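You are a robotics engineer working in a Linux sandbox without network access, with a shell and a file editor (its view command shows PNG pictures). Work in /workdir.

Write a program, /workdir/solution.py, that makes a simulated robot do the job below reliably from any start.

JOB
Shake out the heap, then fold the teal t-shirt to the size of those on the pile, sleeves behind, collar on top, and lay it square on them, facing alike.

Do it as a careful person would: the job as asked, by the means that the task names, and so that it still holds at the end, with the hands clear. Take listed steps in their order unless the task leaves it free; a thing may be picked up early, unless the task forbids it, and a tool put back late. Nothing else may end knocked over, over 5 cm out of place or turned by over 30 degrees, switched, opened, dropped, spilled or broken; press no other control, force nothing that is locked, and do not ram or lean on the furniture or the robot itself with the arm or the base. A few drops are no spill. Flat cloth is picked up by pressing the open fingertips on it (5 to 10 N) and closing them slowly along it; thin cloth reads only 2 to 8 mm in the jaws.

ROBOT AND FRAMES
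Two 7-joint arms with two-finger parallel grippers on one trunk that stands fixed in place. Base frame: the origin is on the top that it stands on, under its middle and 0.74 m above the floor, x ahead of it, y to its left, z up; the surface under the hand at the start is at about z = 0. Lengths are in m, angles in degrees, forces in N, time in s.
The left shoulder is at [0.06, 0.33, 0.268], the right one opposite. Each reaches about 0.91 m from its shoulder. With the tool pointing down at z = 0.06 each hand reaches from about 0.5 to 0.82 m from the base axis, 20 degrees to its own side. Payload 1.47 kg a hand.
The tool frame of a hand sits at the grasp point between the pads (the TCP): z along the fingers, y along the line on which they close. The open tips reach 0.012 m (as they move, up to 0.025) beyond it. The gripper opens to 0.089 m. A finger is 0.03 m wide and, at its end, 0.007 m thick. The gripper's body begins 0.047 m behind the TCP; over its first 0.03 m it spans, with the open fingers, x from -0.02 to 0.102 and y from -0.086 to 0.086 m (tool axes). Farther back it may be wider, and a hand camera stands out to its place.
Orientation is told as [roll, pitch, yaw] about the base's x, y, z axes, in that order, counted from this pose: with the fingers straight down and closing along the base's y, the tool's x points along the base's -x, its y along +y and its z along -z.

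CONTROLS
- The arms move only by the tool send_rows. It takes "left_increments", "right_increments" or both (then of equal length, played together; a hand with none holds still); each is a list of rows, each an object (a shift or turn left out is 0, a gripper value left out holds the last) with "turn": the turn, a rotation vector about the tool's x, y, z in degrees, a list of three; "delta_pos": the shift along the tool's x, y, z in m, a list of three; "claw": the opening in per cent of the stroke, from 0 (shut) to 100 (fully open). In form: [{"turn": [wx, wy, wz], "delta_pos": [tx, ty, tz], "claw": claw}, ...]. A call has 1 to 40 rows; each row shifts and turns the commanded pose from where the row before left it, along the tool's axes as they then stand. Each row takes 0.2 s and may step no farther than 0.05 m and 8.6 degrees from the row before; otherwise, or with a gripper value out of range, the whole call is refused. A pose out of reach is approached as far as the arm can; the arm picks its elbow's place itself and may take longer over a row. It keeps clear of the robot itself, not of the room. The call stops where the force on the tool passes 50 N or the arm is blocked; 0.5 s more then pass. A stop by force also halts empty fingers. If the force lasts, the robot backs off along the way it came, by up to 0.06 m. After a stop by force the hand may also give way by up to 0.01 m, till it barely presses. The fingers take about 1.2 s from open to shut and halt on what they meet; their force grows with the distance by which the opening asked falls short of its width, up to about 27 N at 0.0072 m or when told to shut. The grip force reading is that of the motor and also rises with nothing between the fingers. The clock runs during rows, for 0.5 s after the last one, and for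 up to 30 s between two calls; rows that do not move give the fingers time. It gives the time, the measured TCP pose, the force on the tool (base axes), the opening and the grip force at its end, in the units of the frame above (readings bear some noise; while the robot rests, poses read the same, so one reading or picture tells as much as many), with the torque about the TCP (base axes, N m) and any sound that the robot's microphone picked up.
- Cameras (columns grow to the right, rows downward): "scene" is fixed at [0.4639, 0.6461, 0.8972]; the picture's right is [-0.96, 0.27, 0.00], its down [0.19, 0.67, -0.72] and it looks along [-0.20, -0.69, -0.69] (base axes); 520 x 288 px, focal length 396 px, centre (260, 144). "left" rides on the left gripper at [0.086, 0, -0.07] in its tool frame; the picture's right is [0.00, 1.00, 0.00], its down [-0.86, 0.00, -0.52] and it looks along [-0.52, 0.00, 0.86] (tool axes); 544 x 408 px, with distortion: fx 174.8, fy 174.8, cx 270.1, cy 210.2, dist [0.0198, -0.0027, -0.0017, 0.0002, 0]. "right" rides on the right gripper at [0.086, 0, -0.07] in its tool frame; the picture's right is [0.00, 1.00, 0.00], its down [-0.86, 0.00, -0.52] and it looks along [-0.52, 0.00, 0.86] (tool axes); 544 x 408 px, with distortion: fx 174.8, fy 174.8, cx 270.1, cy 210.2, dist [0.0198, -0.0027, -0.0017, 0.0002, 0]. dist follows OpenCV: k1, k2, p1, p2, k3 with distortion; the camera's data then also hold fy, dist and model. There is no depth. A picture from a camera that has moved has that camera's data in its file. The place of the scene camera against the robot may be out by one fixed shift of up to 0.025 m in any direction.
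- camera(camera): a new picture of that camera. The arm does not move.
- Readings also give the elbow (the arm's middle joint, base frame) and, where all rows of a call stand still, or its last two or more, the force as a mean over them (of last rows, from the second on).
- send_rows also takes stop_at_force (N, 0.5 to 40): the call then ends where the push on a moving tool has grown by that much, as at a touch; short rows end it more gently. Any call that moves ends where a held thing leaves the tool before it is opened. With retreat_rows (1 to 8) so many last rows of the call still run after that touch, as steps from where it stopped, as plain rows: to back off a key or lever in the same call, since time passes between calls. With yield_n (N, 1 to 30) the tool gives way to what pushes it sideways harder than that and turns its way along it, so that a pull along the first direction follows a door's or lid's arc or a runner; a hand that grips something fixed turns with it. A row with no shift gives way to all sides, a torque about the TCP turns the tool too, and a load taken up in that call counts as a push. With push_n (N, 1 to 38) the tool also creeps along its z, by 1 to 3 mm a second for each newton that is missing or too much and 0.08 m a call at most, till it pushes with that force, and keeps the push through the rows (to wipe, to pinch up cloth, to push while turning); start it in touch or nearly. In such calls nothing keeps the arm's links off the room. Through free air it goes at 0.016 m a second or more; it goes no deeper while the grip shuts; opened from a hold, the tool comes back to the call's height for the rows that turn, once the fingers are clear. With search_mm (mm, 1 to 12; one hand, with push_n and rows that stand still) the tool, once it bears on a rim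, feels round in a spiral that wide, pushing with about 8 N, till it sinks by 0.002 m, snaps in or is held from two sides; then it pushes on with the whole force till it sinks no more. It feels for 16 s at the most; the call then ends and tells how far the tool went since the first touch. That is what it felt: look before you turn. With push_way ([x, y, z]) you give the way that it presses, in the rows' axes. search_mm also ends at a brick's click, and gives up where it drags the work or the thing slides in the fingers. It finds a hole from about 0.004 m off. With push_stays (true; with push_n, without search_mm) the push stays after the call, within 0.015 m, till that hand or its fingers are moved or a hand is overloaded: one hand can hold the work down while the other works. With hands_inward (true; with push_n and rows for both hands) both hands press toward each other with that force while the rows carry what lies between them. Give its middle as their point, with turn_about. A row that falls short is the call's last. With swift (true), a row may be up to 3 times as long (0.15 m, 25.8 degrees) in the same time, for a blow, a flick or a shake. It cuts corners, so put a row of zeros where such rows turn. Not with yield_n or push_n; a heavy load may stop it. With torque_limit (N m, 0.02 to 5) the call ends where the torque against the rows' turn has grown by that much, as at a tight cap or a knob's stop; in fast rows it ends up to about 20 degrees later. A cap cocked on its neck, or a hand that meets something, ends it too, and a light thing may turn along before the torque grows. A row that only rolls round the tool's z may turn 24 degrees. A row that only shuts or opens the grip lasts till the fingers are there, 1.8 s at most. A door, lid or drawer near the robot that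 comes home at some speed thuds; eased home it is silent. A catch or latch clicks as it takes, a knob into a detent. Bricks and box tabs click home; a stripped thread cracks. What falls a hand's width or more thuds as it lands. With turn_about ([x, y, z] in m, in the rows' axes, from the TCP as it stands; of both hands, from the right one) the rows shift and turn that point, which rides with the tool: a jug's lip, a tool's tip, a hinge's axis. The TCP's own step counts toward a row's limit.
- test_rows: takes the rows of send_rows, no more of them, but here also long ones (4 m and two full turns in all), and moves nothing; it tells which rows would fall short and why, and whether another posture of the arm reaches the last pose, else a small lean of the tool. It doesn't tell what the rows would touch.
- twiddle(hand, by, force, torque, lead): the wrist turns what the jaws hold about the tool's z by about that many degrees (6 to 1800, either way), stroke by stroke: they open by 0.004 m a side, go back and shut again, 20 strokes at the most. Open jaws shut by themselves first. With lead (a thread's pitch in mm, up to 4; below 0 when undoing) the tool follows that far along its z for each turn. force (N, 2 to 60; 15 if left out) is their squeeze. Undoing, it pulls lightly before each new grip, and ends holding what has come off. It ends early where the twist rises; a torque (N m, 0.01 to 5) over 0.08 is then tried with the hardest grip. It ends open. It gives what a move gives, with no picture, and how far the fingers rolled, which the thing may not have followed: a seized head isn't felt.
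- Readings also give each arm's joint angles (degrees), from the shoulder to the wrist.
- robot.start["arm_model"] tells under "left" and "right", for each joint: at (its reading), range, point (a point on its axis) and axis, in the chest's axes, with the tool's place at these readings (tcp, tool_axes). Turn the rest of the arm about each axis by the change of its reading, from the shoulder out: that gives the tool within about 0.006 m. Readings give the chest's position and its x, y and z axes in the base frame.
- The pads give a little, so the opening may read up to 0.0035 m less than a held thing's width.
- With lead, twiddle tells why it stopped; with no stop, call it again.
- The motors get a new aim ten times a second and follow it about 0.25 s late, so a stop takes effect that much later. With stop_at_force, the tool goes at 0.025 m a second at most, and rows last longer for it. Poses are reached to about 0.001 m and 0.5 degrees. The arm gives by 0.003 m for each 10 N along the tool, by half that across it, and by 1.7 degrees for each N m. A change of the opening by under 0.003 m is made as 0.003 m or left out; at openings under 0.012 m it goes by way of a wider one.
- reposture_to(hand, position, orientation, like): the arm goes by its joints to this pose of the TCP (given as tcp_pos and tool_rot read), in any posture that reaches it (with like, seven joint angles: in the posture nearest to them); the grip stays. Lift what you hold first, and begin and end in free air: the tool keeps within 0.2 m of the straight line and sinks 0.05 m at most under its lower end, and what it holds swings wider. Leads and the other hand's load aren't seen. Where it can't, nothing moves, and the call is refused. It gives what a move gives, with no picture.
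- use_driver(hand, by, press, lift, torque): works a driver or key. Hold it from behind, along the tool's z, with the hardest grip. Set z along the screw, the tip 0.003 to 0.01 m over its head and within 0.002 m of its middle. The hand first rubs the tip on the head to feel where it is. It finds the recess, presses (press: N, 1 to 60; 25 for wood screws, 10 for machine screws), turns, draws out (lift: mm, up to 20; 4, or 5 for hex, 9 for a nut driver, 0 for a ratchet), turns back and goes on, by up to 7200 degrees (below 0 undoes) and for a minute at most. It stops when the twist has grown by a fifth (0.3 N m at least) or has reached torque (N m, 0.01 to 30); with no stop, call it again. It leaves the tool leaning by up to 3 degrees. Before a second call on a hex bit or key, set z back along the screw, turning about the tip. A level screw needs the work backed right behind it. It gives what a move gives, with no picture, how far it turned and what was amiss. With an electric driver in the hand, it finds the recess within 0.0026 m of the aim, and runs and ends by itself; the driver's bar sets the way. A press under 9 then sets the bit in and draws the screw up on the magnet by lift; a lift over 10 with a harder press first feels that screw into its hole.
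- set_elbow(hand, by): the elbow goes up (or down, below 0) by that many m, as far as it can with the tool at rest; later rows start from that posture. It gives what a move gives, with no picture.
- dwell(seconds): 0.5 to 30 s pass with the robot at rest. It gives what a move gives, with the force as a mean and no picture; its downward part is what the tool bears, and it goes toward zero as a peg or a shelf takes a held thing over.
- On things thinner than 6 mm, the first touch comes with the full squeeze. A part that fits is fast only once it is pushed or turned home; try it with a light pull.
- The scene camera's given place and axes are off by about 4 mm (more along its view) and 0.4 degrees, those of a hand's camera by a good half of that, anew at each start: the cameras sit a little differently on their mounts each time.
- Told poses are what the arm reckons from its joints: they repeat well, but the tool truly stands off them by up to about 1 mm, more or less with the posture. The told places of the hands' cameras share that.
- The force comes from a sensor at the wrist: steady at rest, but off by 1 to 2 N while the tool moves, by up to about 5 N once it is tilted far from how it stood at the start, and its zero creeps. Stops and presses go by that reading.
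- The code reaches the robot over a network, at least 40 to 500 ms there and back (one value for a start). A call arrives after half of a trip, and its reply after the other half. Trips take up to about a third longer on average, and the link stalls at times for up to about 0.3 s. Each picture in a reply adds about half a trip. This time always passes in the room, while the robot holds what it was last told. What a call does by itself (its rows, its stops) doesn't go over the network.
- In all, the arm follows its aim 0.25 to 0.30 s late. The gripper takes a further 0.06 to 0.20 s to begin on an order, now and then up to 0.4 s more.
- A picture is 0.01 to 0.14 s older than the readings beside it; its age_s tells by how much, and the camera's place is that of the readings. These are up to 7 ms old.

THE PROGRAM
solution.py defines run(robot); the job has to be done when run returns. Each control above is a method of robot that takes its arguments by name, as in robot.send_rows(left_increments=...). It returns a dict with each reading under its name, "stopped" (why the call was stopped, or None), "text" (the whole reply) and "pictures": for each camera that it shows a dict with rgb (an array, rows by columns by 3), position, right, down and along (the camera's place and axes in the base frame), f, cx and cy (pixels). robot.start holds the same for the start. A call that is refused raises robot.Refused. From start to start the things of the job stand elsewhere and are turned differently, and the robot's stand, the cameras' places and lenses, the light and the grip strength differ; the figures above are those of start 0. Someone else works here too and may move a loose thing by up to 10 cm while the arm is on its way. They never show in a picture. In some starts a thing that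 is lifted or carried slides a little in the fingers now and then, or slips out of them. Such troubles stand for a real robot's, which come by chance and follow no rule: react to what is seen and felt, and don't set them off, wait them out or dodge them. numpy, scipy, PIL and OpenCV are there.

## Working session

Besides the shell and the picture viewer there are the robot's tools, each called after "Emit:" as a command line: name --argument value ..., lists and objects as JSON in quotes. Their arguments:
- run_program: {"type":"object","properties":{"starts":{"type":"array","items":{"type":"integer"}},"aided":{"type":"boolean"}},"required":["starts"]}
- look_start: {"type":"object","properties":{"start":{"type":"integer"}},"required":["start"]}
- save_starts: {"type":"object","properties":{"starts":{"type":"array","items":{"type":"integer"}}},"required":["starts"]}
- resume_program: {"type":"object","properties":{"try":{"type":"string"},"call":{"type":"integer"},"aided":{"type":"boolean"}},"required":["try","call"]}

Start 0 reads:
clock: 0.0
left_tcp_pos: [0.3884, -0.0498, 0.3245]
left_tool_rot: [0.1, 0.0, -0.1]
left_wrist_force: [0.0, 0.0, 0.0]
left_torque: [0.0, 0.0, 0.0]
left_finger_gap: 0.0888
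left_grip_force: 0.0
left_joint angles: [43.0, 4.5, 6.5, 95.7, -0.6, 79.8, -130.6]
left_elbow: [0.1109, 0.274, 0.556]
right_tcp_pos: [0.3075, -0.3456, 0.3114]
right_tool_rot: [0.0, 0.1, 0.0]
right_wrist_force: [0.0, 0.0, 0.0]
right_torque: [0.0, 0.0, 0.0]
right_finger_gap: 0.0888
right_grip_force: 0.0
right_joint angles: [-62.0, -61.2, 33.0, 138.5, 28.7, 97.3, 139.3]
right_elbow: [-0.0249, -0.1078, 0.448]
chest position: [-0.0, 0.0, 0.2681]
chest axes: [[1.0, -0.0001, 0.0], [0.0001, 1.0, 0.0], [0.0, 0.0, 1.0]]
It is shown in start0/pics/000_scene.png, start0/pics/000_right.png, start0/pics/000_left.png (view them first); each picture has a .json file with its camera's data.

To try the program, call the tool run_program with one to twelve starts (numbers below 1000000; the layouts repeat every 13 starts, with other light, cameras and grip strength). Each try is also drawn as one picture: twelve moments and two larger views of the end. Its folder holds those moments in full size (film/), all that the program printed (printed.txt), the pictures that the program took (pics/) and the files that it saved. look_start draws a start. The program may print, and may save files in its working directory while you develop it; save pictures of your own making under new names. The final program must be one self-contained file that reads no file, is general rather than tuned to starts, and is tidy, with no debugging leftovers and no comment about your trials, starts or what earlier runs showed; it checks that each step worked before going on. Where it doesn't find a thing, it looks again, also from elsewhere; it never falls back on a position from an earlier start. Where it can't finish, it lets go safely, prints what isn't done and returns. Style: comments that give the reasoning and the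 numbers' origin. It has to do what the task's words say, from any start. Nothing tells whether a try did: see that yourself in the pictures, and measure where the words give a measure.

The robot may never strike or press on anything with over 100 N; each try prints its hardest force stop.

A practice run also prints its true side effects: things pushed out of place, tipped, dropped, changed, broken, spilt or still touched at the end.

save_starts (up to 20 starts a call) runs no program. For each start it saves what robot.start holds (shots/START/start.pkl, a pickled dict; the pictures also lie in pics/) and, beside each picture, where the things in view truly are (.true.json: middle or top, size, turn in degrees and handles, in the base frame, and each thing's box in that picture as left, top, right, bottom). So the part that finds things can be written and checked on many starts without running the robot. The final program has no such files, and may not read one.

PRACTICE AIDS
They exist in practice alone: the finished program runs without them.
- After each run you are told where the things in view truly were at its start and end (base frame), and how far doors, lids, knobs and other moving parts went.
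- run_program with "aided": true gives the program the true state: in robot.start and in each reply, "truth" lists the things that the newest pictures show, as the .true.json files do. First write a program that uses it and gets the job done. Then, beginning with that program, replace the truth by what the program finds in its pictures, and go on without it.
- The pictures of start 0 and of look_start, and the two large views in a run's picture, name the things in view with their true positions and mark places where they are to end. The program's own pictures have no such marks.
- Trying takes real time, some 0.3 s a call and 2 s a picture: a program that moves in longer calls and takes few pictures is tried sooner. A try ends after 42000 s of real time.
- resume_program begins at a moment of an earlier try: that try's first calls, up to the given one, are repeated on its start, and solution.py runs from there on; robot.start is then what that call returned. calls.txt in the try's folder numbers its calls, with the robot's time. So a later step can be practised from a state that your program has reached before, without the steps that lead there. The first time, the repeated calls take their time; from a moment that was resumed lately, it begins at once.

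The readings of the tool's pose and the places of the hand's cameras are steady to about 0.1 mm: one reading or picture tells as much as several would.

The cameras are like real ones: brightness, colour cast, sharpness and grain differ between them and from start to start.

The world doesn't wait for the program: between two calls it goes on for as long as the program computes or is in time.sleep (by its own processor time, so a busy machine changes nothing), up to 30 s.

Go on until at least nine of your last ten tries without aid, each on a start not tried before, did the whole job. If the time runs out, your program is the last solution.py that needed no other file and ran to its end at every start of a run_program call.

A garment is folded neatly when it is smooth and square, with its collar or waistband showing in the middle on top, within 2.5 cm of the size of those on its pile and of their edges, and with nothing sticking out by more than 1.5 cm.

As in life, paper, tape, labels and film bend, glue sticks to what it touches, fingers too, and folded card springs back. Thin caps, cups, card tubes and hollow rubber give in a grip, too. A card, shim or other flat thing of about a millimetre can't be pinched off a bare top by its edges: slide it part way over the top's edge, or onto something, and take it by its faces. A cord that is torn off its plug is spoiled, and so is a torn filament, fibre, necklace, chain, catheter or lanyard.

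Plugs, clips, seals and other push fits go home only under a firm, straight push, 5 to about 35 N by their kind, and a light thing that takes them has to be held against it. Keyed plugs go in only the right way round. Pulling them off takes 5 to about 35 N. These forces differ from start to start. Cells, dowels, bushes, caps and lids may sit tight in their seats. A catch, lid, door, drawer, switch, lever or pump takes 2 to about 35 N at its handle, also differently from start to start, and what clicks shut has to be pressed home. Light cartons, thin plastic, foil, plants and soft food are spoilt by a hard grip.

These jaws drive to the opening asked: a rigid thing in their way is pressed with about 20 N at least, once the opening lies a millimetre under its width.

```bash
cd /workdir && ls -laR . | head -50 && cat start0/pics/*.json; nproc; free -g; python3 -V; pip list 2>/dev/null
```

```text
.:
total 16
drwxr-xr-x  4 agent agent 4096 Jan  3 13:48 .
drwxr-xr-x 22 root  root  4096 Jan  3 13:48 ..
drwxr-xr-x  2 agent agent 4096 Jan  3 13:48 pics
drwxr-xr-x  3 agent agent 4096 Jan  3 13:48 start0

./pics:
total 8
drwxr-xr-x 2 agent agent 4096 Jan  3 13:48 .
drwxr-xr-x 4 agent agent 4096 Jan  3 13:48 ..

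./start0:
total 12
drwxr-xr-x 3 agent agent 4096 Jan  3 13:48 .
drwxr-xr-x 4 agent agent 4096 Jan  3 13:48 ..
drwxr-xr-x 2 agent agent 4096 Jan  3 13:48 pics

./start0/pics:
total 748
drwxr-xr-x 2 agent agent   4096 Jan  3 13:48 .
drwxr-xr-x 3 agent agent   4096 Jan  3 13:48 ..
-rw-r--r-- 1 agent agent    274 Jan  1  1970 000_left.json
-rw-r--r-- 1 agent agent 246482 Jan  1  1970 000_left.png
-rw-r--r-- 1 agent agent    273 Jan  1  1970 000_right.json
-rw-r--r-- 1 agent agent 276278 Jan  1  1970 000_right.png
-rw-r--r-- 1 agent agent    196 Jan  1  1970 000_scene.json
-rw-r--r-- 1 agent agent 215915 Jan  1  1970 000_scene.png
{"position": [0.3014, -0.0496, 0.3939], "right": [0.0024, 1.0, 0.002], "down": [0.8559, -0.0031, 0.5171], "along": [0.5171, 0.0005, -0.8559], "f": 174.8, "cx": 270.1, "cy": 210.2, "fy": 174.8, "dist": [0.0198, -0.0027, -0.0017, 0.0002, 0], "model": "radial", "age_s": 0.038}{"position": [0.2224, -0.3459, 0.3809], "right": [-0.0003, 1.0, 0.0004], "down": [0.8565, -0.0, 0.5162], "along": [0.5162, 0.0005, -0.8565], "f": 174.8, "cx": 270.1, "cy": 210.2, "fy": 174.8, "dist": [0.0198, -0.0027, -0.0017, 0.0002, 0], "model": "radial", "age_s": 0.025}{"position": [0.4639, 0.6461, 0.8972], "right": [-0.9616, 0.2744, 0.0], "down": [0.1898, 0.665, -0.7223], "along": [-0.1982, -0.6946, -0.6916], "f": 395.6, "cx": 260.0, "cy": 144.0, "age_s": 0.02}2
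               total        used        free      shared  buff/cache   available
Mem:               3           0           3           0           0           3
Swap:              0           0           0
Python 3.13.15
```

View /workdir/start0/pics/000_scene.png

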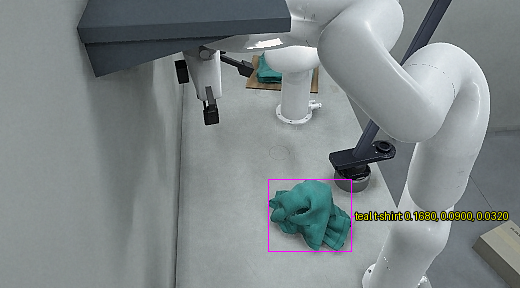

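View /workdir/start0/pics/000_right.png

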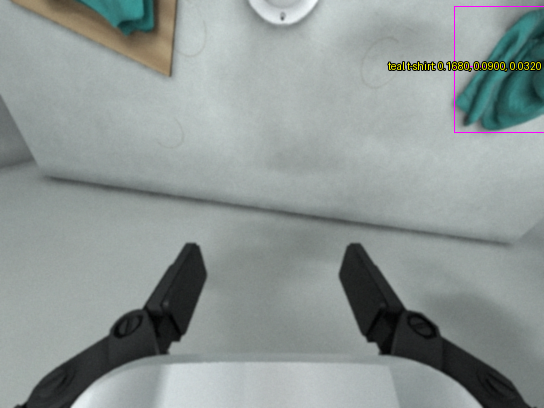

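View /workdir/start0/pics/000_left.png

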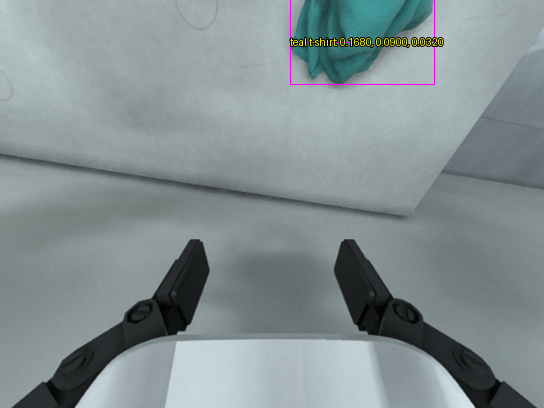

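Emit:
save_starts --starts '[0,1,2,3,4,5,6,7,8,9,10,11,12]'

```text
shots/0: start.pkl, pics/000_scene.true.json, pics/000_right.true.json, pics/000_left.true.json
shots/1: start.pkl, pics/000_scene.true.json, pics/000_right.true.json, pics/000_left.true.json
shots/2: start.pkl, pics/000_scene.true.json, pics/000_right.true.json, pics/000_left.true.json
shots/3: start.pkl, pics/000_scene.true.json, pics/000_right.true.json, pics/000_left.true.json
shots/4: start.pkl, pics/000_scene.true.json, pics/000_right.true.json, pics/000_left.true.json
shots/5: start.pkl, pics/000_scene.true.json, pics/000_right.true.json, pics/000_left.true.json
shots/6: start.pkl, pics/000_scene.true.json, pics/000_right.true.json, pics/000_left.true.json
shots/7: start.pkl, pics/000_scene.true.json, pics/000_right.true.json, pics/000_left.true.json
shots/8: start.pkl, pics/000_scene.true.json, pics/000_right.true.json, pics/000_left.true.json
shots/9: start.pkl, pics/000_scene.true.json, pics/000_right.true.json, pics/000_left.true.json
shots/10: start.pkl, pics/000_scene.true.json, pics/000_right.true.json, pics/000_left.true.json
shots/11: start.pkl, pics/000_scene.true.json, pics/000_right.true.json, pics/000_left.true.json
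shots/12: start.pkl, pics/000_scene.true.json, pics/000_right.true.json, pics/000_left.true.json
```

```bash
cd /workdir && python3 -c "
import pickle,json
s=pickle.load(open('shots/0/start.pkl','rb'))
for k,v in s.items():
    if k=='pictures': print({c:{a:(b if a!='rgb' else b.shape) for a,b in p.items()} for c,p in v.items()})
    else: print(k,':',v)
"
for i in 0 1 2 3 4 5 6 7 8 9 10 11 12; do echo; echo == $i; cat shots/$i/pics/000_scene.true.json; echo;  cat shots/$i/pics/000_scene.json; done
python3 -c "
from PIL import Image
W=Image.new('RGB',(520*3,288*5))
for i in range(13):
    W.paste(Image.open(f'shots/{i}/pics/000_scene.png'),((i%3)*520,(i//3)*288))
W.save('m_scene.png')
for c in ['left','right']:
  W=Image.new('RGB',(408*4,306*4))
  for i in range(13):
    W.paste(Image.open(f'shots/{i}/pics/000_{c}.png').resize((408,306)),((i%4)*408,(i//4)*306))
  W.save(f'm_{c}.png')
"
```

```text
stopped : None
text : clock: 0.0
left_tcp_pos: [0.3884, -0.0498, 0.3245]
left_tool_rot: [0.1, 0.0, -0.1]
left_wrist_force: [0.0, 0.0, 0.0]
left_torque: [0.0, 0.0, 0.0]
left_finger_gap: 0.0888
left_grip_force: 0.0
left_joint angles: [43.0, 4.5, 6.5, 95.7, -0.6, 79.8, -130.6]
left_elbow: [0.1109, 0.274, 0.556]
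right_tcp_pos: [0.3075, -0.3456, 0.3114]
right_tool_rot: [0.0, 0.1, 0.0]
right_wrist_force: [0.0, 0.0, 0.0]
right_torque: [0.0, 0.0, 0.0]
right_finger_gap: 0.0888
right_grip_force: 0.0
right_joint angles: [-62.0, -61.2, 33.0, 138.5, 28.7, 97.3, 139.3]
right_elbow: [-0.0249, -0.1078, 0.448]
chest position: [-0.0, 0.0, 0.2681]
chest axes: [[1.0, -0.0001, 0.0], [0.0001, 1.0, 0.0], [0.0, 0.0, 1.0]]
clock : 0.0
left_tcp_pos : [0.3884, -0.0498, 0.3245]
left_tool_rot : [0.1, 0.0, -0.1]
left_wrist_force : [0.0, 0.0, 0.0]
left_torque : [0.0, 0.0, 0.0]
left_finger_gap : 0.0888
left_grip_force : 0.0
left_joint angles : [43.0, 4.5, 6.5, 95.7, -0.6, 79.8, -130.6]
left_elbow : [0.1109, 0.274, 0.556]
right_tcp_pos : [0.3075, -0.3456, 0.3114]
right_tool_rot : [0.0, 0.1, 0.0]
right_wrist_force : [0.0, 0.0, 0.0]
right_torque : [0.0, 0.0, 0.0]
right_finger_gap : 0.0888
right_grip_force : 0.0
right_joint angles : [-62.0, -61.2, 33.0, 138.5, 28.7, 97.3, 139.3]
right_elbow : [-0.0249, -0.1078, 0.448]
chest position : [-0.0, 0.0, 0.2681]
chest axes : [[1.0, -0.0001, 0.0], [0.0001, 1.0, 0.0], [0.0, 0.0, 1.0]]
{'scene': {'position': array([0.4639, 0.6461, 0.8972]), 'right': array([-0.9616,  0.2744,  0.    ]), 'down': array([ 0.1898,  0.665 , -0.7223]), 'along': array([-0.1982, -0.6946, -0.6916]), 'f': 395.6, 'cx': 260.0, 'cy': 144.0, 'age_s': 0.02, 'rgb': (288, 520, 3)}, 'right': {'position': array([ 0.2224, -0.3459,  0.3809]), 'right': array([-3.e-04,  1.e+00,  4.e-04]), 'down': array([ 0.8565, -0.    ,  0.5162]), 'along': array([ 5.162e-01,  5.000e-04, -8.565e-01]), 'f': 174.8, 'cx': 270.1, 'cy': 210.2, 'fy': 174.8, 'dist': array([ 0.0198, -0.0027, -0.0017,  0.0002,  0.    ]), 'model': 'radial', 'age_s': 0.025, 'rgb': (408, 544, 3)}, 'left': {'position': array([ 0.3014, -0.0496,  0.3939]), 'right':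 array([0.0024, 1.    , 0.002 ]), 'down': array([ 0.8559, -0.0031,  0.5171]), 'along': array([ 5.171e-01,  5.000e-04, -8.559e-01]), 'f': 174.8, 'cx': 270.1, 'cy': 210.2, 'fy': 174.8, 'dist': array([ 0.0198, -0.0027, -0.0017,  0.0002,  0.    ]), 'model': 'radial', 'age_s': 0.038, 'rgb': (408, 544, 3)}}
arm_model : {'left': {'at': [43.03, 4.53, 6.45, 95.75, -0.57, 79.8, -130.58], 'range': [[-175.0, 175.0], [-116.0, 118.0], [-175.0, 175.0], [-3.0, 181.0], [-175.0, 175.0], [-95.0, 178.0], [-175.0, 175.0]], 'point': [[0.06, 0.33, 0.0], [0.06, 0.33, 0.0], [0.0769, 0.3142, 0.2921], [0.1109, 0.2744, 0.288], [0.339, 0.0079, 0.3033], [0.339, 0.0079, 0.3033], [0.3883, -0.0499, 0.2062]], 'axis': [[0.0, 0.0, -1.0], [0.6824, 0.731, 0.0], [-0.0578, 0.0539, -0.9969], [0.76, 0.6499, -0.0089], [-0.6384, 0.7489, 0.178], [0.7611, 0.6486, 0.0009], [0.0, -0.0013, 1.0]], 'slides': [False, False, False, False, False, False, False], 'tcp': [0.3883, -0.0497, 0.0564], 'tool_axes': [[-1.0, 0.0025, 0.0], [0.0025, 1.0, 0.0013], [0.0, 0.0013, -1.0]]}, 'right': {'at': [-62.04, -61.22, 33.01, 138.5, 28.71, 97.3, 139.28], 'range': [[-175.0, 175.0], [-116.0, 118.0], [-175.0, 175.0], [-3.0, 181.0], [-175.0, 175.0], [-95.0, 178.0], [-175.0, 175.0]], 'point': [[0.06, -0.33, 0.0], [0.06, -0.33, 0.0], [-0.0604, -0.1032, 0.1411], [-0.0252, -0.1085, 0.1797], [0.2502, -0.2961, 0.2904], [0.2502, -0.2961, 0.2904], [0.3077, -0.3457, 0.1933]], 'axis': [[0.0, 0.0, 1.0], [0.8832, 0.4689, 0.0], [-0.411, 0.7741, 0.4814], [0.6177, 0.6249, -0.4775], [0.7521, -0.6468, 0.1264], [0.6521, 0.7581, -0.0012], [-0.0013, -0.0005, -1.0]], 'slides': [False, False, False, False, False, False, False], 'tcp': [0.3075, -0.3458, 0.0435], 'tool_axes': [[-1.0, -0.0002, 0.0013], [-0.0002, 1.0, -0.0005], [-0.0013, -0.0005, -1.0]]}}

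== 0
{"time_s": 0.0, "things": [{"name": "teal t-shirt", "centre": [0.168, 0.09, 0.032], "corners": [[0.063, 0.128, 0.005], [0.223, -0.018, 0.004], [0.269, 0.071, 0.011], [0.137, 0.211, 0.012]], "top_z": 0.108, "own_corners": [[0.254, 0.09, 0.002], [0.175, 0.084, 0.001], [0.137, 0.195, 0.001], [0.211, 0.007, 0.001]], "lies_open": 0.2, "neck": [0.084, 0.132, 0.002], "box": [268, 179, 351, 251]}]}
{"position": [0.4639, 0.6461, 0.8972], "right": [-0.9616, 0.2744, 0.0], "down": [0.1898, 0.665, -0.7223], "along": [-0.1982, -0.6946, -0.6916], "f": 395.6, "cx": 260.0, "cy": 144.0, "age_s": 0.02}
== 1
{"time_s": 0.0, "things": [{"name": "teal t-shirt", "centre": [0.181, 0.478, 0.032], "corners": [[0.078, 0.476, 0.011], [0.235, 0.365, 0.012], [0.291, 0.461, 0.005], [0.106, 0.572, 0.004]], "top_z": 0.108, "own_corners": [[0.097, 0.46, 0.002], [0.173, 0.482, 0.001], [0.233, 0.381, 0.001], [0.122, 0.55, 0.001]], "lies_open": 0.2, "neck": [0.272, 0.453, 0.002], "box": [237, 197, 301, 269]}, {"name": "folded teal t-shirt", "centre": [0.227, -0.038, 0.039], "size": [0.189, 0.229, 0.021], "yaw": -64.0, "tilt": 0, "foot_top_z": [0.029, 0.05], "box": [321, 127, 388, 158]}, {"name": "folded teal t-shirt", "centre": [0.233, -0.036, 0.018], "size": [0.189, 0.229, 0.021], "yaw": -65.0, "tilt": 0, "foot_top_z": [0.006, 0.03], "box": [319, 145, 385, 163]}, {"name": "display board", "centre": [0.229, -0.035, 0.004], "size": [0.224, 0.27, 0.008], "yaw": -65.0, "tilt": 0, "foot_top_z": [0.0, 0.008], "box": [308, 128, 392, 173]}]}
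{"position": [-0.303, 1.0477, 0.7503], "right": [-0.7474, -0.6643, 0.0], "down": [-0.347, 0.3905, -0.8527], "along": [0.5665, -0.6373, -0.5224], "f": 395.6, "cx": 260.0, "cy": 144.0, "age_s": 0.114}
== 2
{"time_s": 0.0, "things": [{"name": "teal t-shirt", "centre": [0.144, 0.119, 0.032], "corners": [[0.037, 0.136, 0.004], [0.148, 0.0, 0.005], [0.26, 0.09, 0.003], [0.144, 0.212, 0.006]], "top_z": 0.11, "own_corners": [[0.153, 0.162, 0.001], [0.173, 0.113, 0.002], [0.157, 0.006, 0.001], [0.089, 0.156, 0.001]], "lies_open": 0.2, "neck": [0.142, 0.084, 0.044], "box": [195, 222, 260, 288]}, {"name": "folded teal t-shirt", "centre": [0.164, -0.527, 0.039], "size": [0.189, 0.229, 0.021], "yaw": -87.0, "tilt": 0, "foot_top_z": [0.029, 0.05], "box": [319, 113, 346, 134]}, {"name": "folded teal t-shirt", "centre": [0.173, -0.524, 0.018], "size": [0.189, 0.229, 0.021], "yaw": -89.0, "tilt": 0, "foot_top_z": [0.006, 0.03], "box": [317, 117, 344, 139]}, {"name": "display board", "centre": [0.167, -0.525, 0.004], "size": [0.224, 0.27, 0.008], "yaw": -88.0, "tilt": 0, "foot_top_z": [0.0, 0.008], "box": [303, 106, 398, 164]}]}
{"position": [-0.1037, 0.2891, 0.8025], "right": [-0.7457, -0.6662, 0.0], "down": [-0.4962, 0.5554, -0.6673], "along": [0.4446, -0.4976, -0.7448], "f": 305.4, "cx": 260.0, "cy": 144.0, "age_s": 0.053}
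== 3
{"time_s": 0.0, "things": [{"name": "teal t-shirt", "centre": [0.13, 0.145, 0.032], "corners": [[0.029, 0.127, 0.011], [0.201, 0.043, 0.012], [0.241, 0.146, 0.005], [0.041, 0.226, 0.004]], "top_z": 0.108, "own_corners": [[0.05, 0.114, 0.002], [0.122, 0.148, 0.001], [0.196, 0.058, 0.001], [0.06, 0.207, 0.001]], "lies_open": 0.2, "neck": [0.224, 0.135, 0.002], "box": [184, 218, 256, 288]}, {"name": "folded teal t-shirt", "centre": [0.169, -0.522, 0.039], "size": [0.189, 0.229, 0.021], "yaw": -81.0, "tilt": 0, "foot_top_z": [0.029, 0.05], "box": [316, 95, 345, 120]}, {"name": "folded teal t-shirt", "centre": [0.176, -0.521, 0.018], "size": [0.189, 0.229, 0.021], "yaw": -83.0, "tilt": 0, "foot_top_z": [0.006, 0.03], "box": [314, 101, 345, 125]}, {"name": "display board", "centre": [0.172, -0.519, 0.004], "size": [0.224, 0.27, 0.008], "yaw": -82.0, "tilt": 0, "foot_top_z": [0.0, 0.008], "box": [299, 76, 383, 149]}]}
{"position": [-0.0736, 0.2087, 0.8182], "right": [-0.7467, -0.6651, 0.0], "down": [-0.5484, 0.6157, -0.5658], "along": [0.3763, -0.4225, -0.8245], "f": 302.4, "cx": 260.0, "cy": 144.0, "age_s": 0.094}
== 4
{"time_s": 0.0, "things": [{"name": "teal t-shirt", "centre": [0.149, 0.096, 0.032], "corners": [[0.044, 0.131, 0.005], [0.208, -0.009, 0.004], [0.252, 0.081, 0.011], [0.115, 0.217, 0.012]], "top_z": 0.108, "own_corners": [[0.236, 0.1, 0.002], [0.157, 0.091, 0.001], [0.115, 0.201, 0.001], [0.196, 0.015, 0.001]], "lies_open": 0.2, "neck": [0.064, 0.136, 0.002], "box": [189, 166, 289, 255]}, {"name": "folded teal t-shirt", "centre": [0.022, -0.545, 0.018], "size": [0.189, 0.229, 0.021], "yaw": -77.0, "tilt": 0, "foot_top_z": [0.006, 0.03]}, {"name": "display board", "centre": [0.018, -0.544, 0.004], "size": [0.224, 0.27, 0.008], "yaw": -76.0, "tilt": 0, "foot_top_z":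 [0.0, 0.008]}]}
{"position": [0.0879, 0.0439, 0.8966], "right": [-0.9658, 0.2593, 0.0], "down": [0.2584, 0.9625, -0.0824], "along": [-0.0214, -0.0796, -0.9966], "f": 395.6, "cx": 260.0, "cy": 144.0, "age_s": 0.043}
== 5
{"time_s": 0.0, "things": [{"name": "teal t-shirt", "centre": [0.265, 0.449, 0.032], "corners": [[0.159, 0.503, 0.003], [0.245, 0.359, 0.006], [0.365, 0.41, 0.004], [0.287, 0.566, 0.005]], "top_z": 0.11, "own_corners": [[0.247, 0.409, 0.001], [0.238, 0.461, 0.002], [0.277, 0.562, 0.001], [0.31, 0.401, 0.001]], "lies_open": 0.19, "neck": [0.275, 0.483, 0.044], "box": [216, 207, 307, 288]}, {"name": "folded teal t-shirt", "centre": [0.182, -0.108, 0.039], "size": [0.189, 0.229, 0.021], "yaw": -101.0, "tilt": 0, "foot_top_z": [0.029, 0.05], "box": [341, 97, 436, 128]}, {"name": "folded teal t-shirt", "centre": [0.19, -0.108, 0.018], "size": [0.189, 0.229, 0.021], "yaw": -102.0, "tilt": 0, "foot_top_z": [0.006, 0.03], "box": [338, 120, 353, 135]}, {"name": "display board", "centre": [0.186, -0.107, 0.004], "size": [0.224, 0.27, 0.008], "yaw": -102.0, "tilt": 0, "foot_top_z": [0.0, 0.008], "box": [319, 98, 362, 149]}]}
{"position": [0.0618, 0.7695, 0.5917], "right": [-0.8657, -0.5005, 0.0], "down": [-0.3039, 0.5257, -0.7945], "along": [0.3977, -0.6879, -0.6072], "f": 357.5, "cx": 260.0, "cy": 144.0, "age_s": 0.055}
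== 6
{"time_s": 0.0, "things": [{"name": "teal t-shirt", "centre": [0.115, 0.116, 0.032], "corners": [[0.004, 0.115, 0.005], [0.205, 0.035, 0.004], [0.217, 0.134, 0.011], [0.044, 0.218, 0.012]], "top_z": 0.108, "own_corners": [[0.196, 0.147, 0.002], [0.124, 0.113, 0.001], [0.049, 0.203, 0.001], [0.185, 0.054, 0.001]], "lies_open": 0.2, "neck": [0.022, 0.126, 0.002], "box": [215, 223, 292, 288]}, {"name": "folded teal t-shirt", "centre": [0.334, -0.499, 0.039], "size": [0.189, 0.229, 0.021], "yaw": -89.0, "tilt": 0, "foot_top_z": [0.029, 0.05], "box": [235, 69, 293, 109]}, {"name": "folded teal t-shirt", "centre": [0.342, -0.504, 0.018], "size": [0.189, 0.229, 0.021], "yaw": -90.0, "tilt": 0, "foot_top_z": [0.006, 0.03], "box": [235, 93, 292, 114]}, {"name": "display board", "centre": [0.338, -0.497, 0.004], "size": [0.224, 0.27, 0.008], "yaw": -90.0, "tilt": 0, "foot_top_z": [0.0, 0.008], "box": [222, 70, 295, 124]}]}
{"position": [0.0078, 0.2871, 0.7973], "right": [-0.9181, -0.3964, 0.0], "down": [-0.3153, 0.7302, -0.6061], "along": [0.2403, -0.5564, -0.7954], "f": 281.3, "cx": 260.0, "cy": 144.0, "age_s": 0.092}
== 7
{"time_s": 0.0, "things": [{"name": "teal t-shirt", "centre": [0.199, 0.461, 0.032], "corners": [[0.093, 0.482, 0.004], [0.197, 0.342, 0.005], [0.313, 0.427, 0.003], [0.202, 0.554, 0.006]], "top_z": 0.11, "own_corners": [[0.21, 0.504, 0.001], [0.227, 0.454, 0.002], [0.207, 0.348, 0.001], [0.146, 0.501, 0.001]], "lies_open": 0.2, "neck": [0.195, 0.426, 0.044], "box": [71, 201, 153, 288]}, {"name": "folded teal t-shirt", "centre": [0.277, -0.131, 0.039], "size": [0.189, 0.229, 0.021], "yaw": -65.0, "tilt": 0, "foot_top_z": [0.029, 0.05], "box": [344, 156, 444, 225]}, {"name": "folded teal t-shirt", "centre": [0.283, -0.131, 0.018], "size": [0.189, 0.229, 0.021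], "yaw": -67.0, "tilt": 0, "foot_top_z": [0.006, 0.03], "box": [341, 180, 420, 233]}, {"name": "display board", "centre": [0.28, -0.127, 0.004], "size": [0.224, 0.27, 0.008], "yaw": -66.0, "tilt": 0, "foot_top_z": [0.0, 0.008], "box": [320, 157, 481, 237]}]}
{"position": [-0.394, 0.292, 0.5521], "right": [-0.1565, -0.9877, 0.0], "down": [-0.4843, 0.0768, -0.8715], "along": [0.8608, -0.1364, -0.4904], "f": 395.6, "cx": 260.0, "cy": 144.0, "age_s": 0.118}
== 8
{"time_s": 0.0, "things": [{"name": "teal t-shirt", "centre": [0.19, 0.175, 0.032], "corners": [[0.084, 0.196, 0.004], [0.188, 0.055, 0.005], [0.304, 0.14, 0.003], [0.194, 0.267, 0.006]], "top_z": 0.11, "own_corners": [[0.201, 0.217, 0.001], [0.218, 0.167, 0.002], [0.197, 0.061, 0.001], [0.137, 0.214, 0.001]], "lies_open": 0.2, "neck": [0.186, 0.14, 0.044], "box": [146, 213, 224, 288]}, {"name": "folded teal t-shirt", "centre": [0.281, -0.419, 0.039], "size": [0.189, 0.229, 0.021], "yaw": -99.0, "tilt": 0, "foot_top_z": [0.029, 0.05], "box": [290, 79, 368, 141]}, {"name": "folded teal t-shirt", "centre": [0.288, -0.425, 0.018], "size": [0.189, 0.229, 0.021], "yaw": -100.0, "tilt": 0, "foot_top_z": [0.006, 0.03], "box": [289, 100, 367, 145]}, {"name": "display board", "centre": [0.285, -0.418, 0.004], "size": [0.224, 0.27, 0.008], "yaw": -100.0, "tilt": 0, "foot_top_z": [0.0, 0.008], "box": [274, 76, 363, 160]}]}
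{"position": [-0.154, 0.2217, 0.8456], "right": [-0.6385, -0.7696, 0.0], "down": [-0.6079, 0.5044, -0.6133], "along": [0.472, -0.3916, -0.7899], "f": 364.3, "cx": 260.0, "cy": 144.0, "age_s": 0.023}
== 9
{"time_s": 0.0, "things": [{"name": "teal t-shirt", "centre": [0.115, 0.14, 0.032], "corners": [[0.007, 0.146, 0.004], [0.131, 0.022, 0.005], [0.233, 0.122, 0.003], [0.106, 0.232, 0.006]], "top_z": 0.11, "own_corners": [[0.12, 0.184, 0.001], [0.145, 0.137, 0.002], [0.139, 0.029, 0.001], [0.057, 0.172, 0.001]], "lies_open": 0.2, "neck": [0.116, 0.105, 0.044], "box": [162, 225, 229, 288]}, {"name": "folded teal t-shirt", "centre": [0.303, -0.394, 0.039], "size": [0.189, 0.229, 0.021], "yaw": -67.0, "tilt": 0, "foot_top_z": [0.029, 0.05], "box": [240, 94, 310, 136]}, {"name": "folded teal t-shirt", "centre": [0.31, -0.387, 0.018], "size": [0.189, 0.229, 0.021], "yaw": -68.0, "tilt": 0, "foot_top_z": [0.006, 0.03], "box": [239, 120, 306, 141]}, {"name": "display board", "centre": [0.305, -0.391, 0.004], "size": [0.224, 0.27, 0.008], "yaw": -67.0, "tilt": 0, "foot_top_z": [0.0, 0.008], "box": [226, 96, 318, 152]}]}
{"position": [-0.2125, 0.3142, 0.7401], "right": [-0.7649, -0.6442, 0.0], "down": [-0.4492, 0.5334, -0.7168], "along": [0.4617, -0.5482, -0.6973], "f": 326.6, "cx": 260.0, "cy": 144.0, "age_s": 0.027}
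== 10
{"time_s": 0.0, "things": [{"name": "teal t-shirt", "centre": [0.139, 0.11, 0.032], "corners": [[0.02, 0.116, 0.003], [0.158, 0.02, 0.006], [0.247, 0.115, 0.004], [0.112, 0.226, 0.005]], "top_z": 0.11, "own_corners": [[0.139, 0.066, 0.001], [0.11, 0.11, 0.002], [0.104, 0.218, 0.001], [0.2, 0.084, 0.001]], "lies_open": 0.19, "neck": [0.135, 0.145, 0.044], "box": [212, 229, 286, 288]}, {"name": "folded teal t-shirt", "centre": [0.359, -0.416, 0.039], "size": [0.189, 0.229, 0.021], "yaw": -94.0, "tilt": 0, "foot_top_z": [0.029, 0.05], "box": [231, 86, 295, 132]}, {"name": "folded teal t-shirt", "centre": [0.365, -0.417, 0.018], "size": [0.189, 0.229, 0.021], "yaw": -95.0, "tilt": 0, "foot_top_z": [0.006, 0.03], "box": [230, 110, 293, 135]}, {"name": "display board", "centre": [0.363, -0.414, 0.004], "size": [0.224, 0.27, 0.008], "yaw": -95.0, "tilt": 0, "foot_top_z": [0.0, 0.008], "box": [217, 85, 301, 147]}]}
{"position": [0.0276, 0.2369, 0.8145], "right": [-0.8891, -0.4577, 0.0], "down": [-0.3709, 0.7205, -0.5859], "along": [0.2682, -0.521, -0.8104], "f": 264.8, "cx": 260.0, "cy": 144.0, "age_s": 0.091}
== 11
{"time_s": 0.0, "things": [{"name": "teal t-shirt", "centre": [0.15, 0.056, 0.032], "corners": [[0.042, 0.106, 0.003], [0.132, -0.035, 0.006], [0.251, 0.019, 0.004], [0.169, 0.174, 0.005]], "top_z": 0.11, "own_corners": [[0.133, 0.015, 0.001], [0.122, 0.067, 0.002], [0.158, 0.169, 0.001], [0.196, 0.009, 0.001]], "lies_open": 0.19, "neck": [0.159, 0.09, 0.044], "box": [117, 151, 204, 229]}, {"name": "folded teal t-shirt", "centre": [0.06, -0.54, 0.039], "size": [0.189, 0.229, 0.021], "yaw": -96.0, "tilt": 0, "foot_top_z": [0.029, 0.05], "box": [380, 241, 484, 288]}, {"name": "folded teal t-shirt", "centre": [0.07, -0.538, 0.018], "size": [0.189, 0.229, 0.021], "yaw":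 -98.0, "tilt": 0, "foot_top_z": [0.006, 0.03], "box": [377, 247, 387, 288]}]}
{"position": [-0.3509, -0.3434, 0.7496], "right": [0.3146, -0.9492, 0.0], "down": [-0.6481, -0.2148, -0.7307], "along": [0.6936, 0.2299, -0.6827], "f": 395.6, "cx": 260.0, "cy": 144.0, "age_s": 0.088}
== 12
{"time_s": 0.0, "things": [{"name": "teal t-shirt", "centre": [0.124, 0.132, 0.032], "corners": [[0.016, 0.134, 0.004], [0.144, 0.014, 0.005], [0.243, 0.118, 0.003], [0.111, 0.223, 0.006]], "top_z": 0.11, "own_corners": [[0.127, 0.176, 0.001], [0.154, 0.13, 0.002], [0.152, 0.022, 0.001], [0.065, 0.161, 0.001]], "lies_open": 0.2, "neck": [0.127, 0.097, 0.044], "box": [186, 221, 248, 288]}, {"name": "folded teal t-shirt", "centre": [0.33, -0.433, 0.039], "size": [0.189, 0.229, 0.021], "yaw": -52.0, "tilt": 0, "foot_top_z": [0.029, 0.05], "box": [262, 92, 313, 127]}, {"name": "folded teal t-shirt", "centre": [0.334, -0.431, 0.018], "size": [0.189, 0.229, 0.021], "yaw": -53.0, "tilt": 0, "foot_top_z": [0.006, 0.03], "box": [261, 102, 317, 132]}, {"name": "display board", "centre": [0.331, -0.429, 0.004], "size": [0.224, 0.27, 0.008], "yaw": -52.0, "tilt": 0, "foot_top_z": [0.0, 0.008], "box": [252, 94, 325, 141]}]}
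{"position": [-0.1153, 0.2287, 0.8438], "right": [-0.7303, -0.6832, 0.0], "down": [-0.5384, 0.5755, -0.6156], "along": [0.4206, -0.4496, -0.788], "f": 291.7, "cx": 260.0, "cy": 144.0, "age_s": 0.09}
```

View /workdir/m_scene.png

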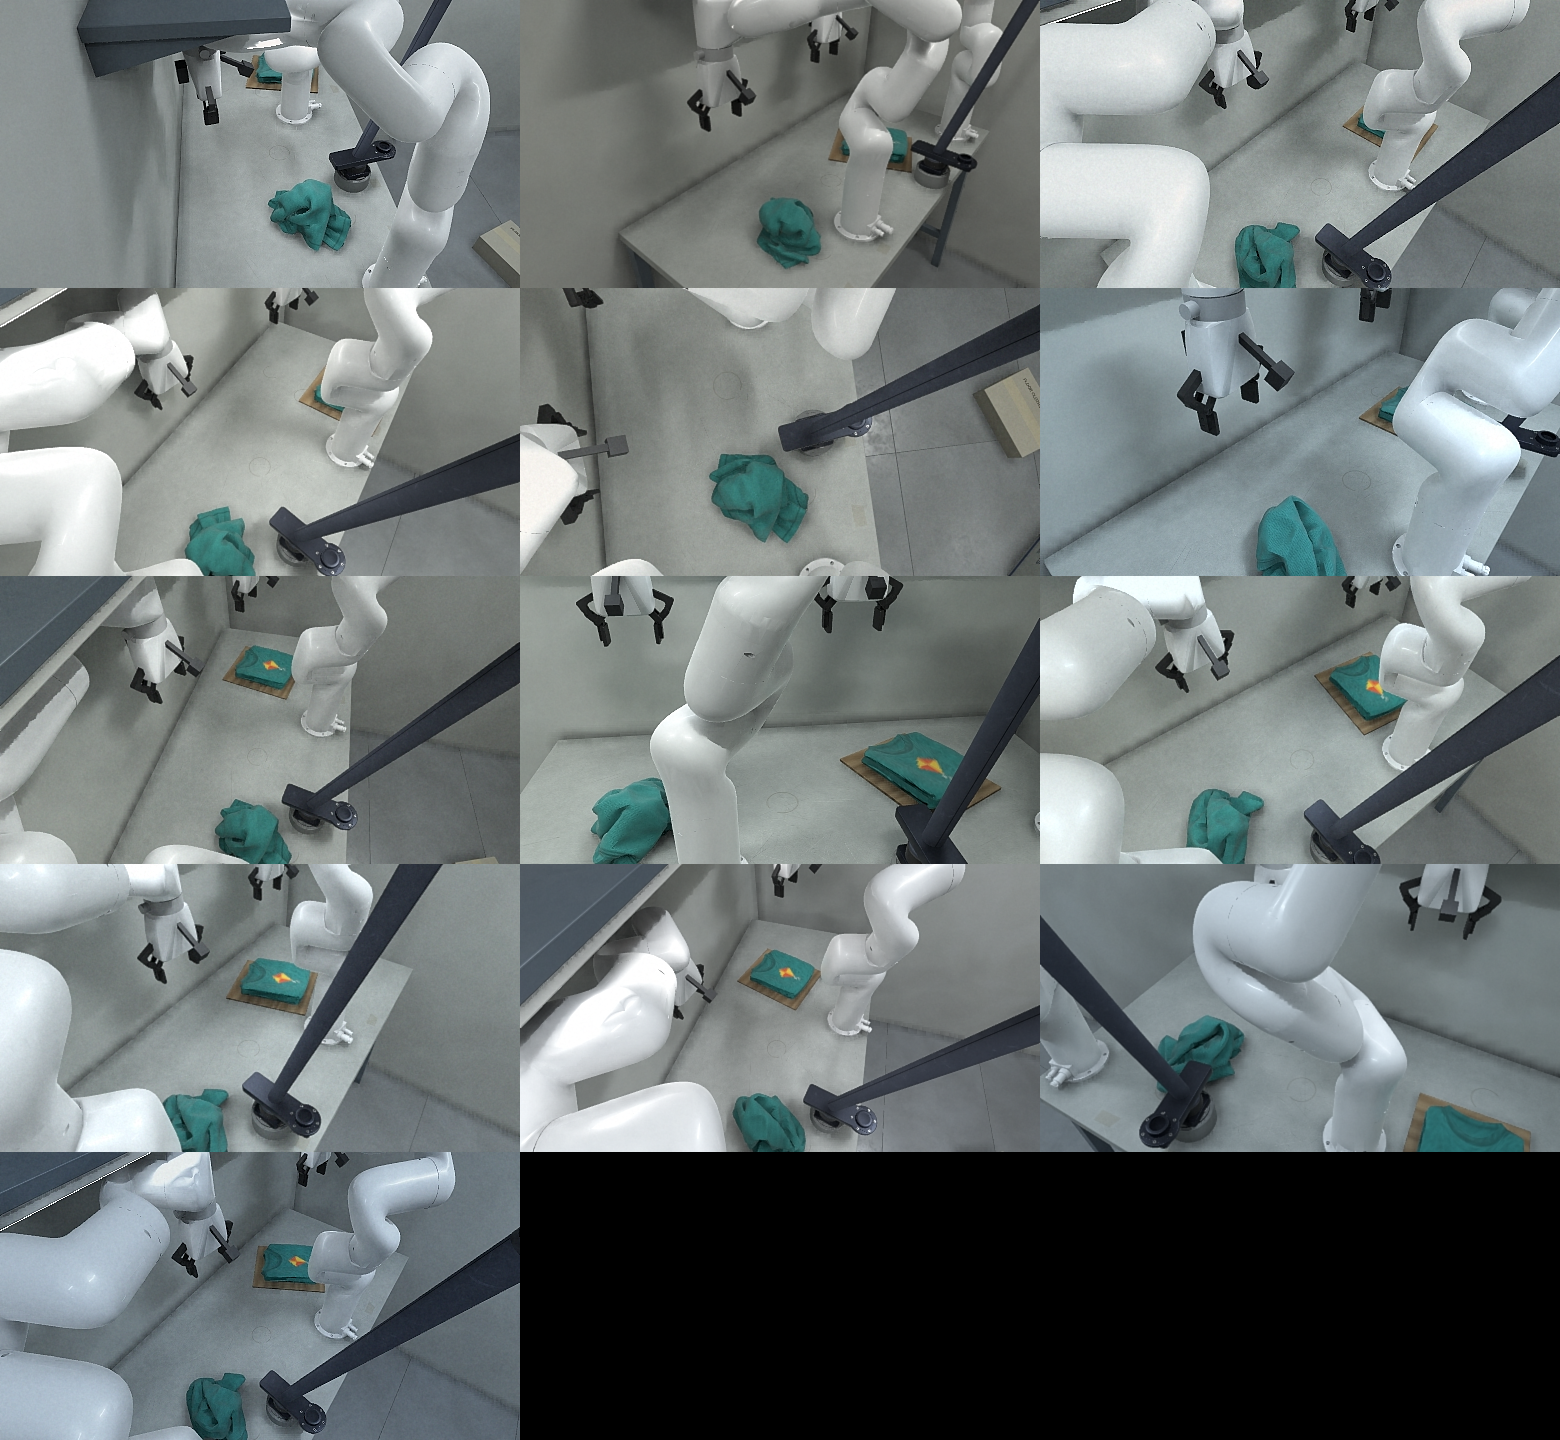

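View /workdir/m_right.png

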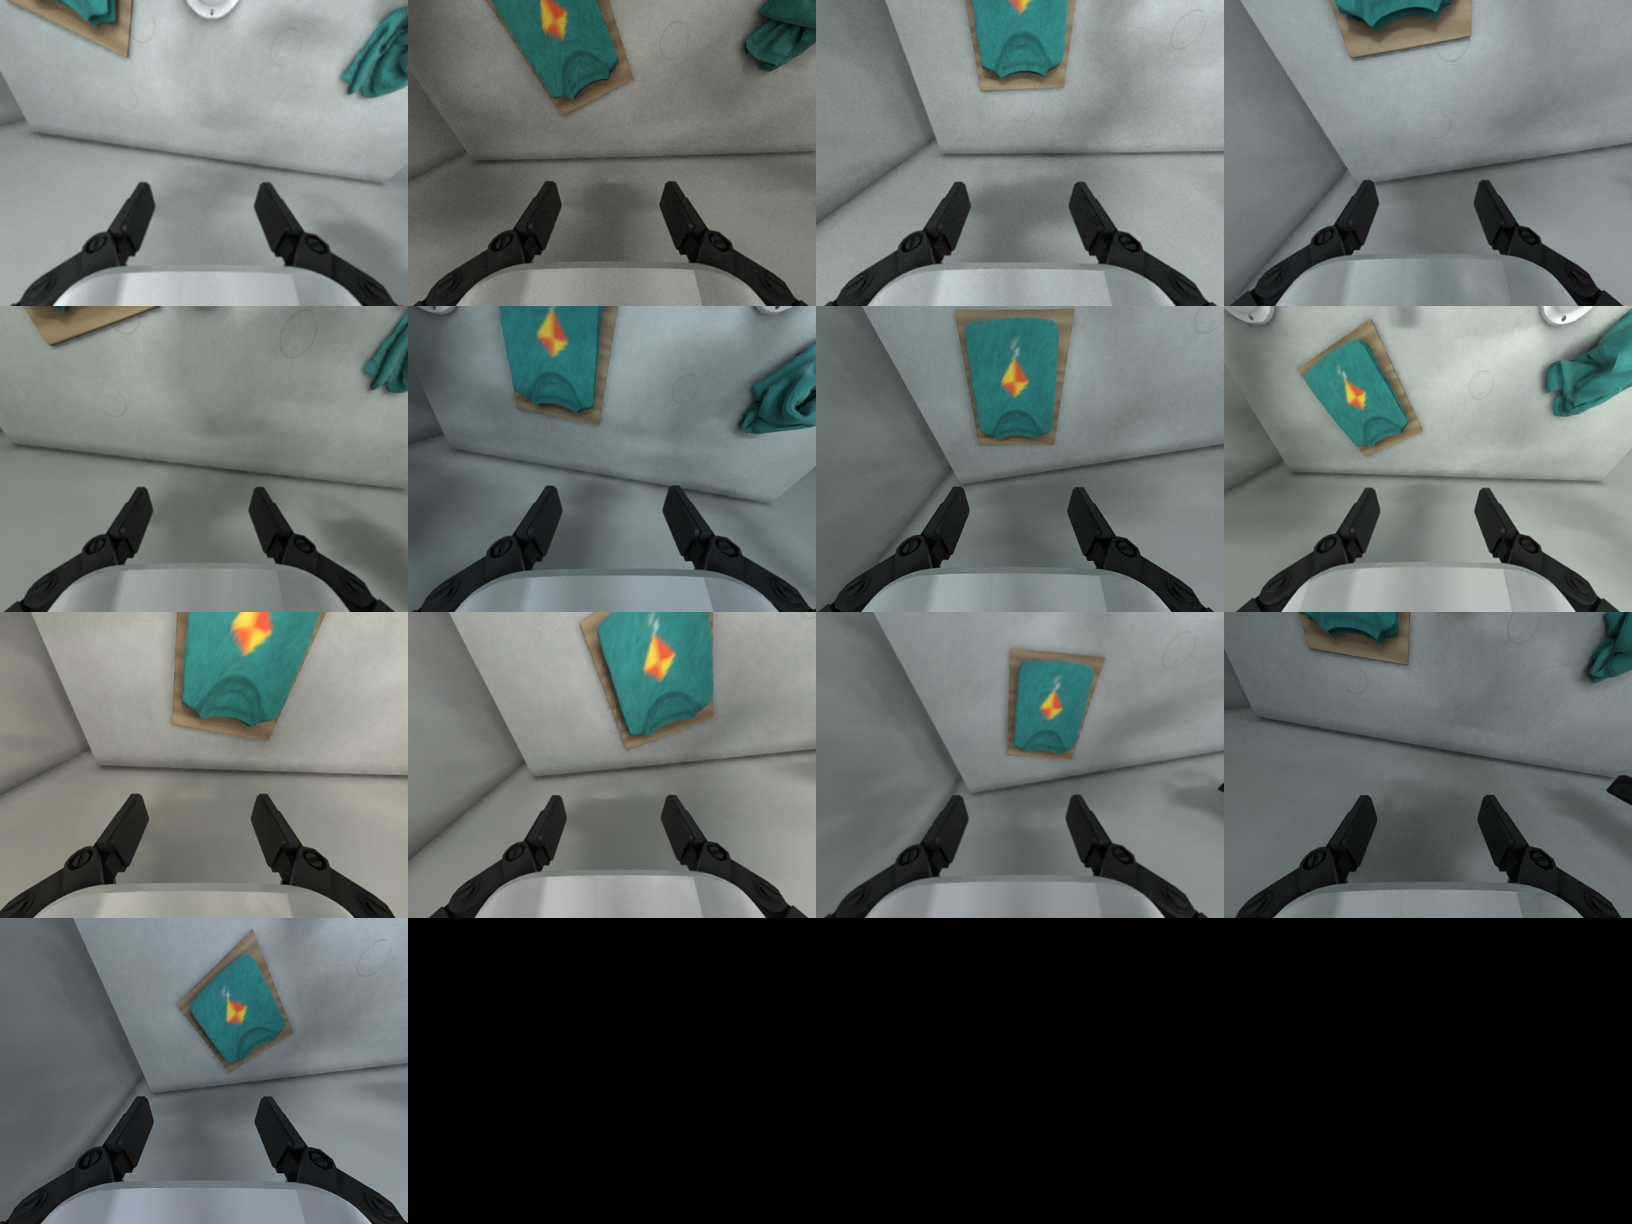

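Emit:
look_start --start 7

```text
clock: 0.0
left_tcp_pos: [0.393, 0.4568, 0.3111]
left_tool_rot: [0.0, 0.0, 0.0]
left_wrist_force: [0.0, 0.0, 0.0]
left_torque: [0.0, 0.0, 0.0]
left_finger_gap: 0.0888
left_grip_force: 0.0
left_joint angles: [-55.4, -27.6, 27.5, 126.2, 12.6, 79.0, 146.9]
left_elbow: [0.026, 0.2379, 0.5488]
right_tcp_pos: [0.3178, 0.0411, 0.3414]
right_tool_rot: [0.0, 0.0, 0.0]
right_wrist_force: [0.0, 0.0, 0.0]
right_torque: [0.0, 0.0, 0.0]
right_finger_gap: 0.0888
right_grip_force: 0.1
right_joint angles: [50.9, -5.3, 4.1, 104.2, 0.4, 81.1, -125.1]
right_elbow: [0.0729, -0.308, 0.5649]
chest position: [0.0001, -0.0002, 0.2678]
chest axes: [[1.0, 0.0, 0.0], [0.0, 1.0, 0.0], [0.0, 0.0, 1.0]]
pictures: runs/002_start7/pics/000_scene.png, runs/002_start7/pics/000_right.png, runs/002_start7/pics/000_left.png
```

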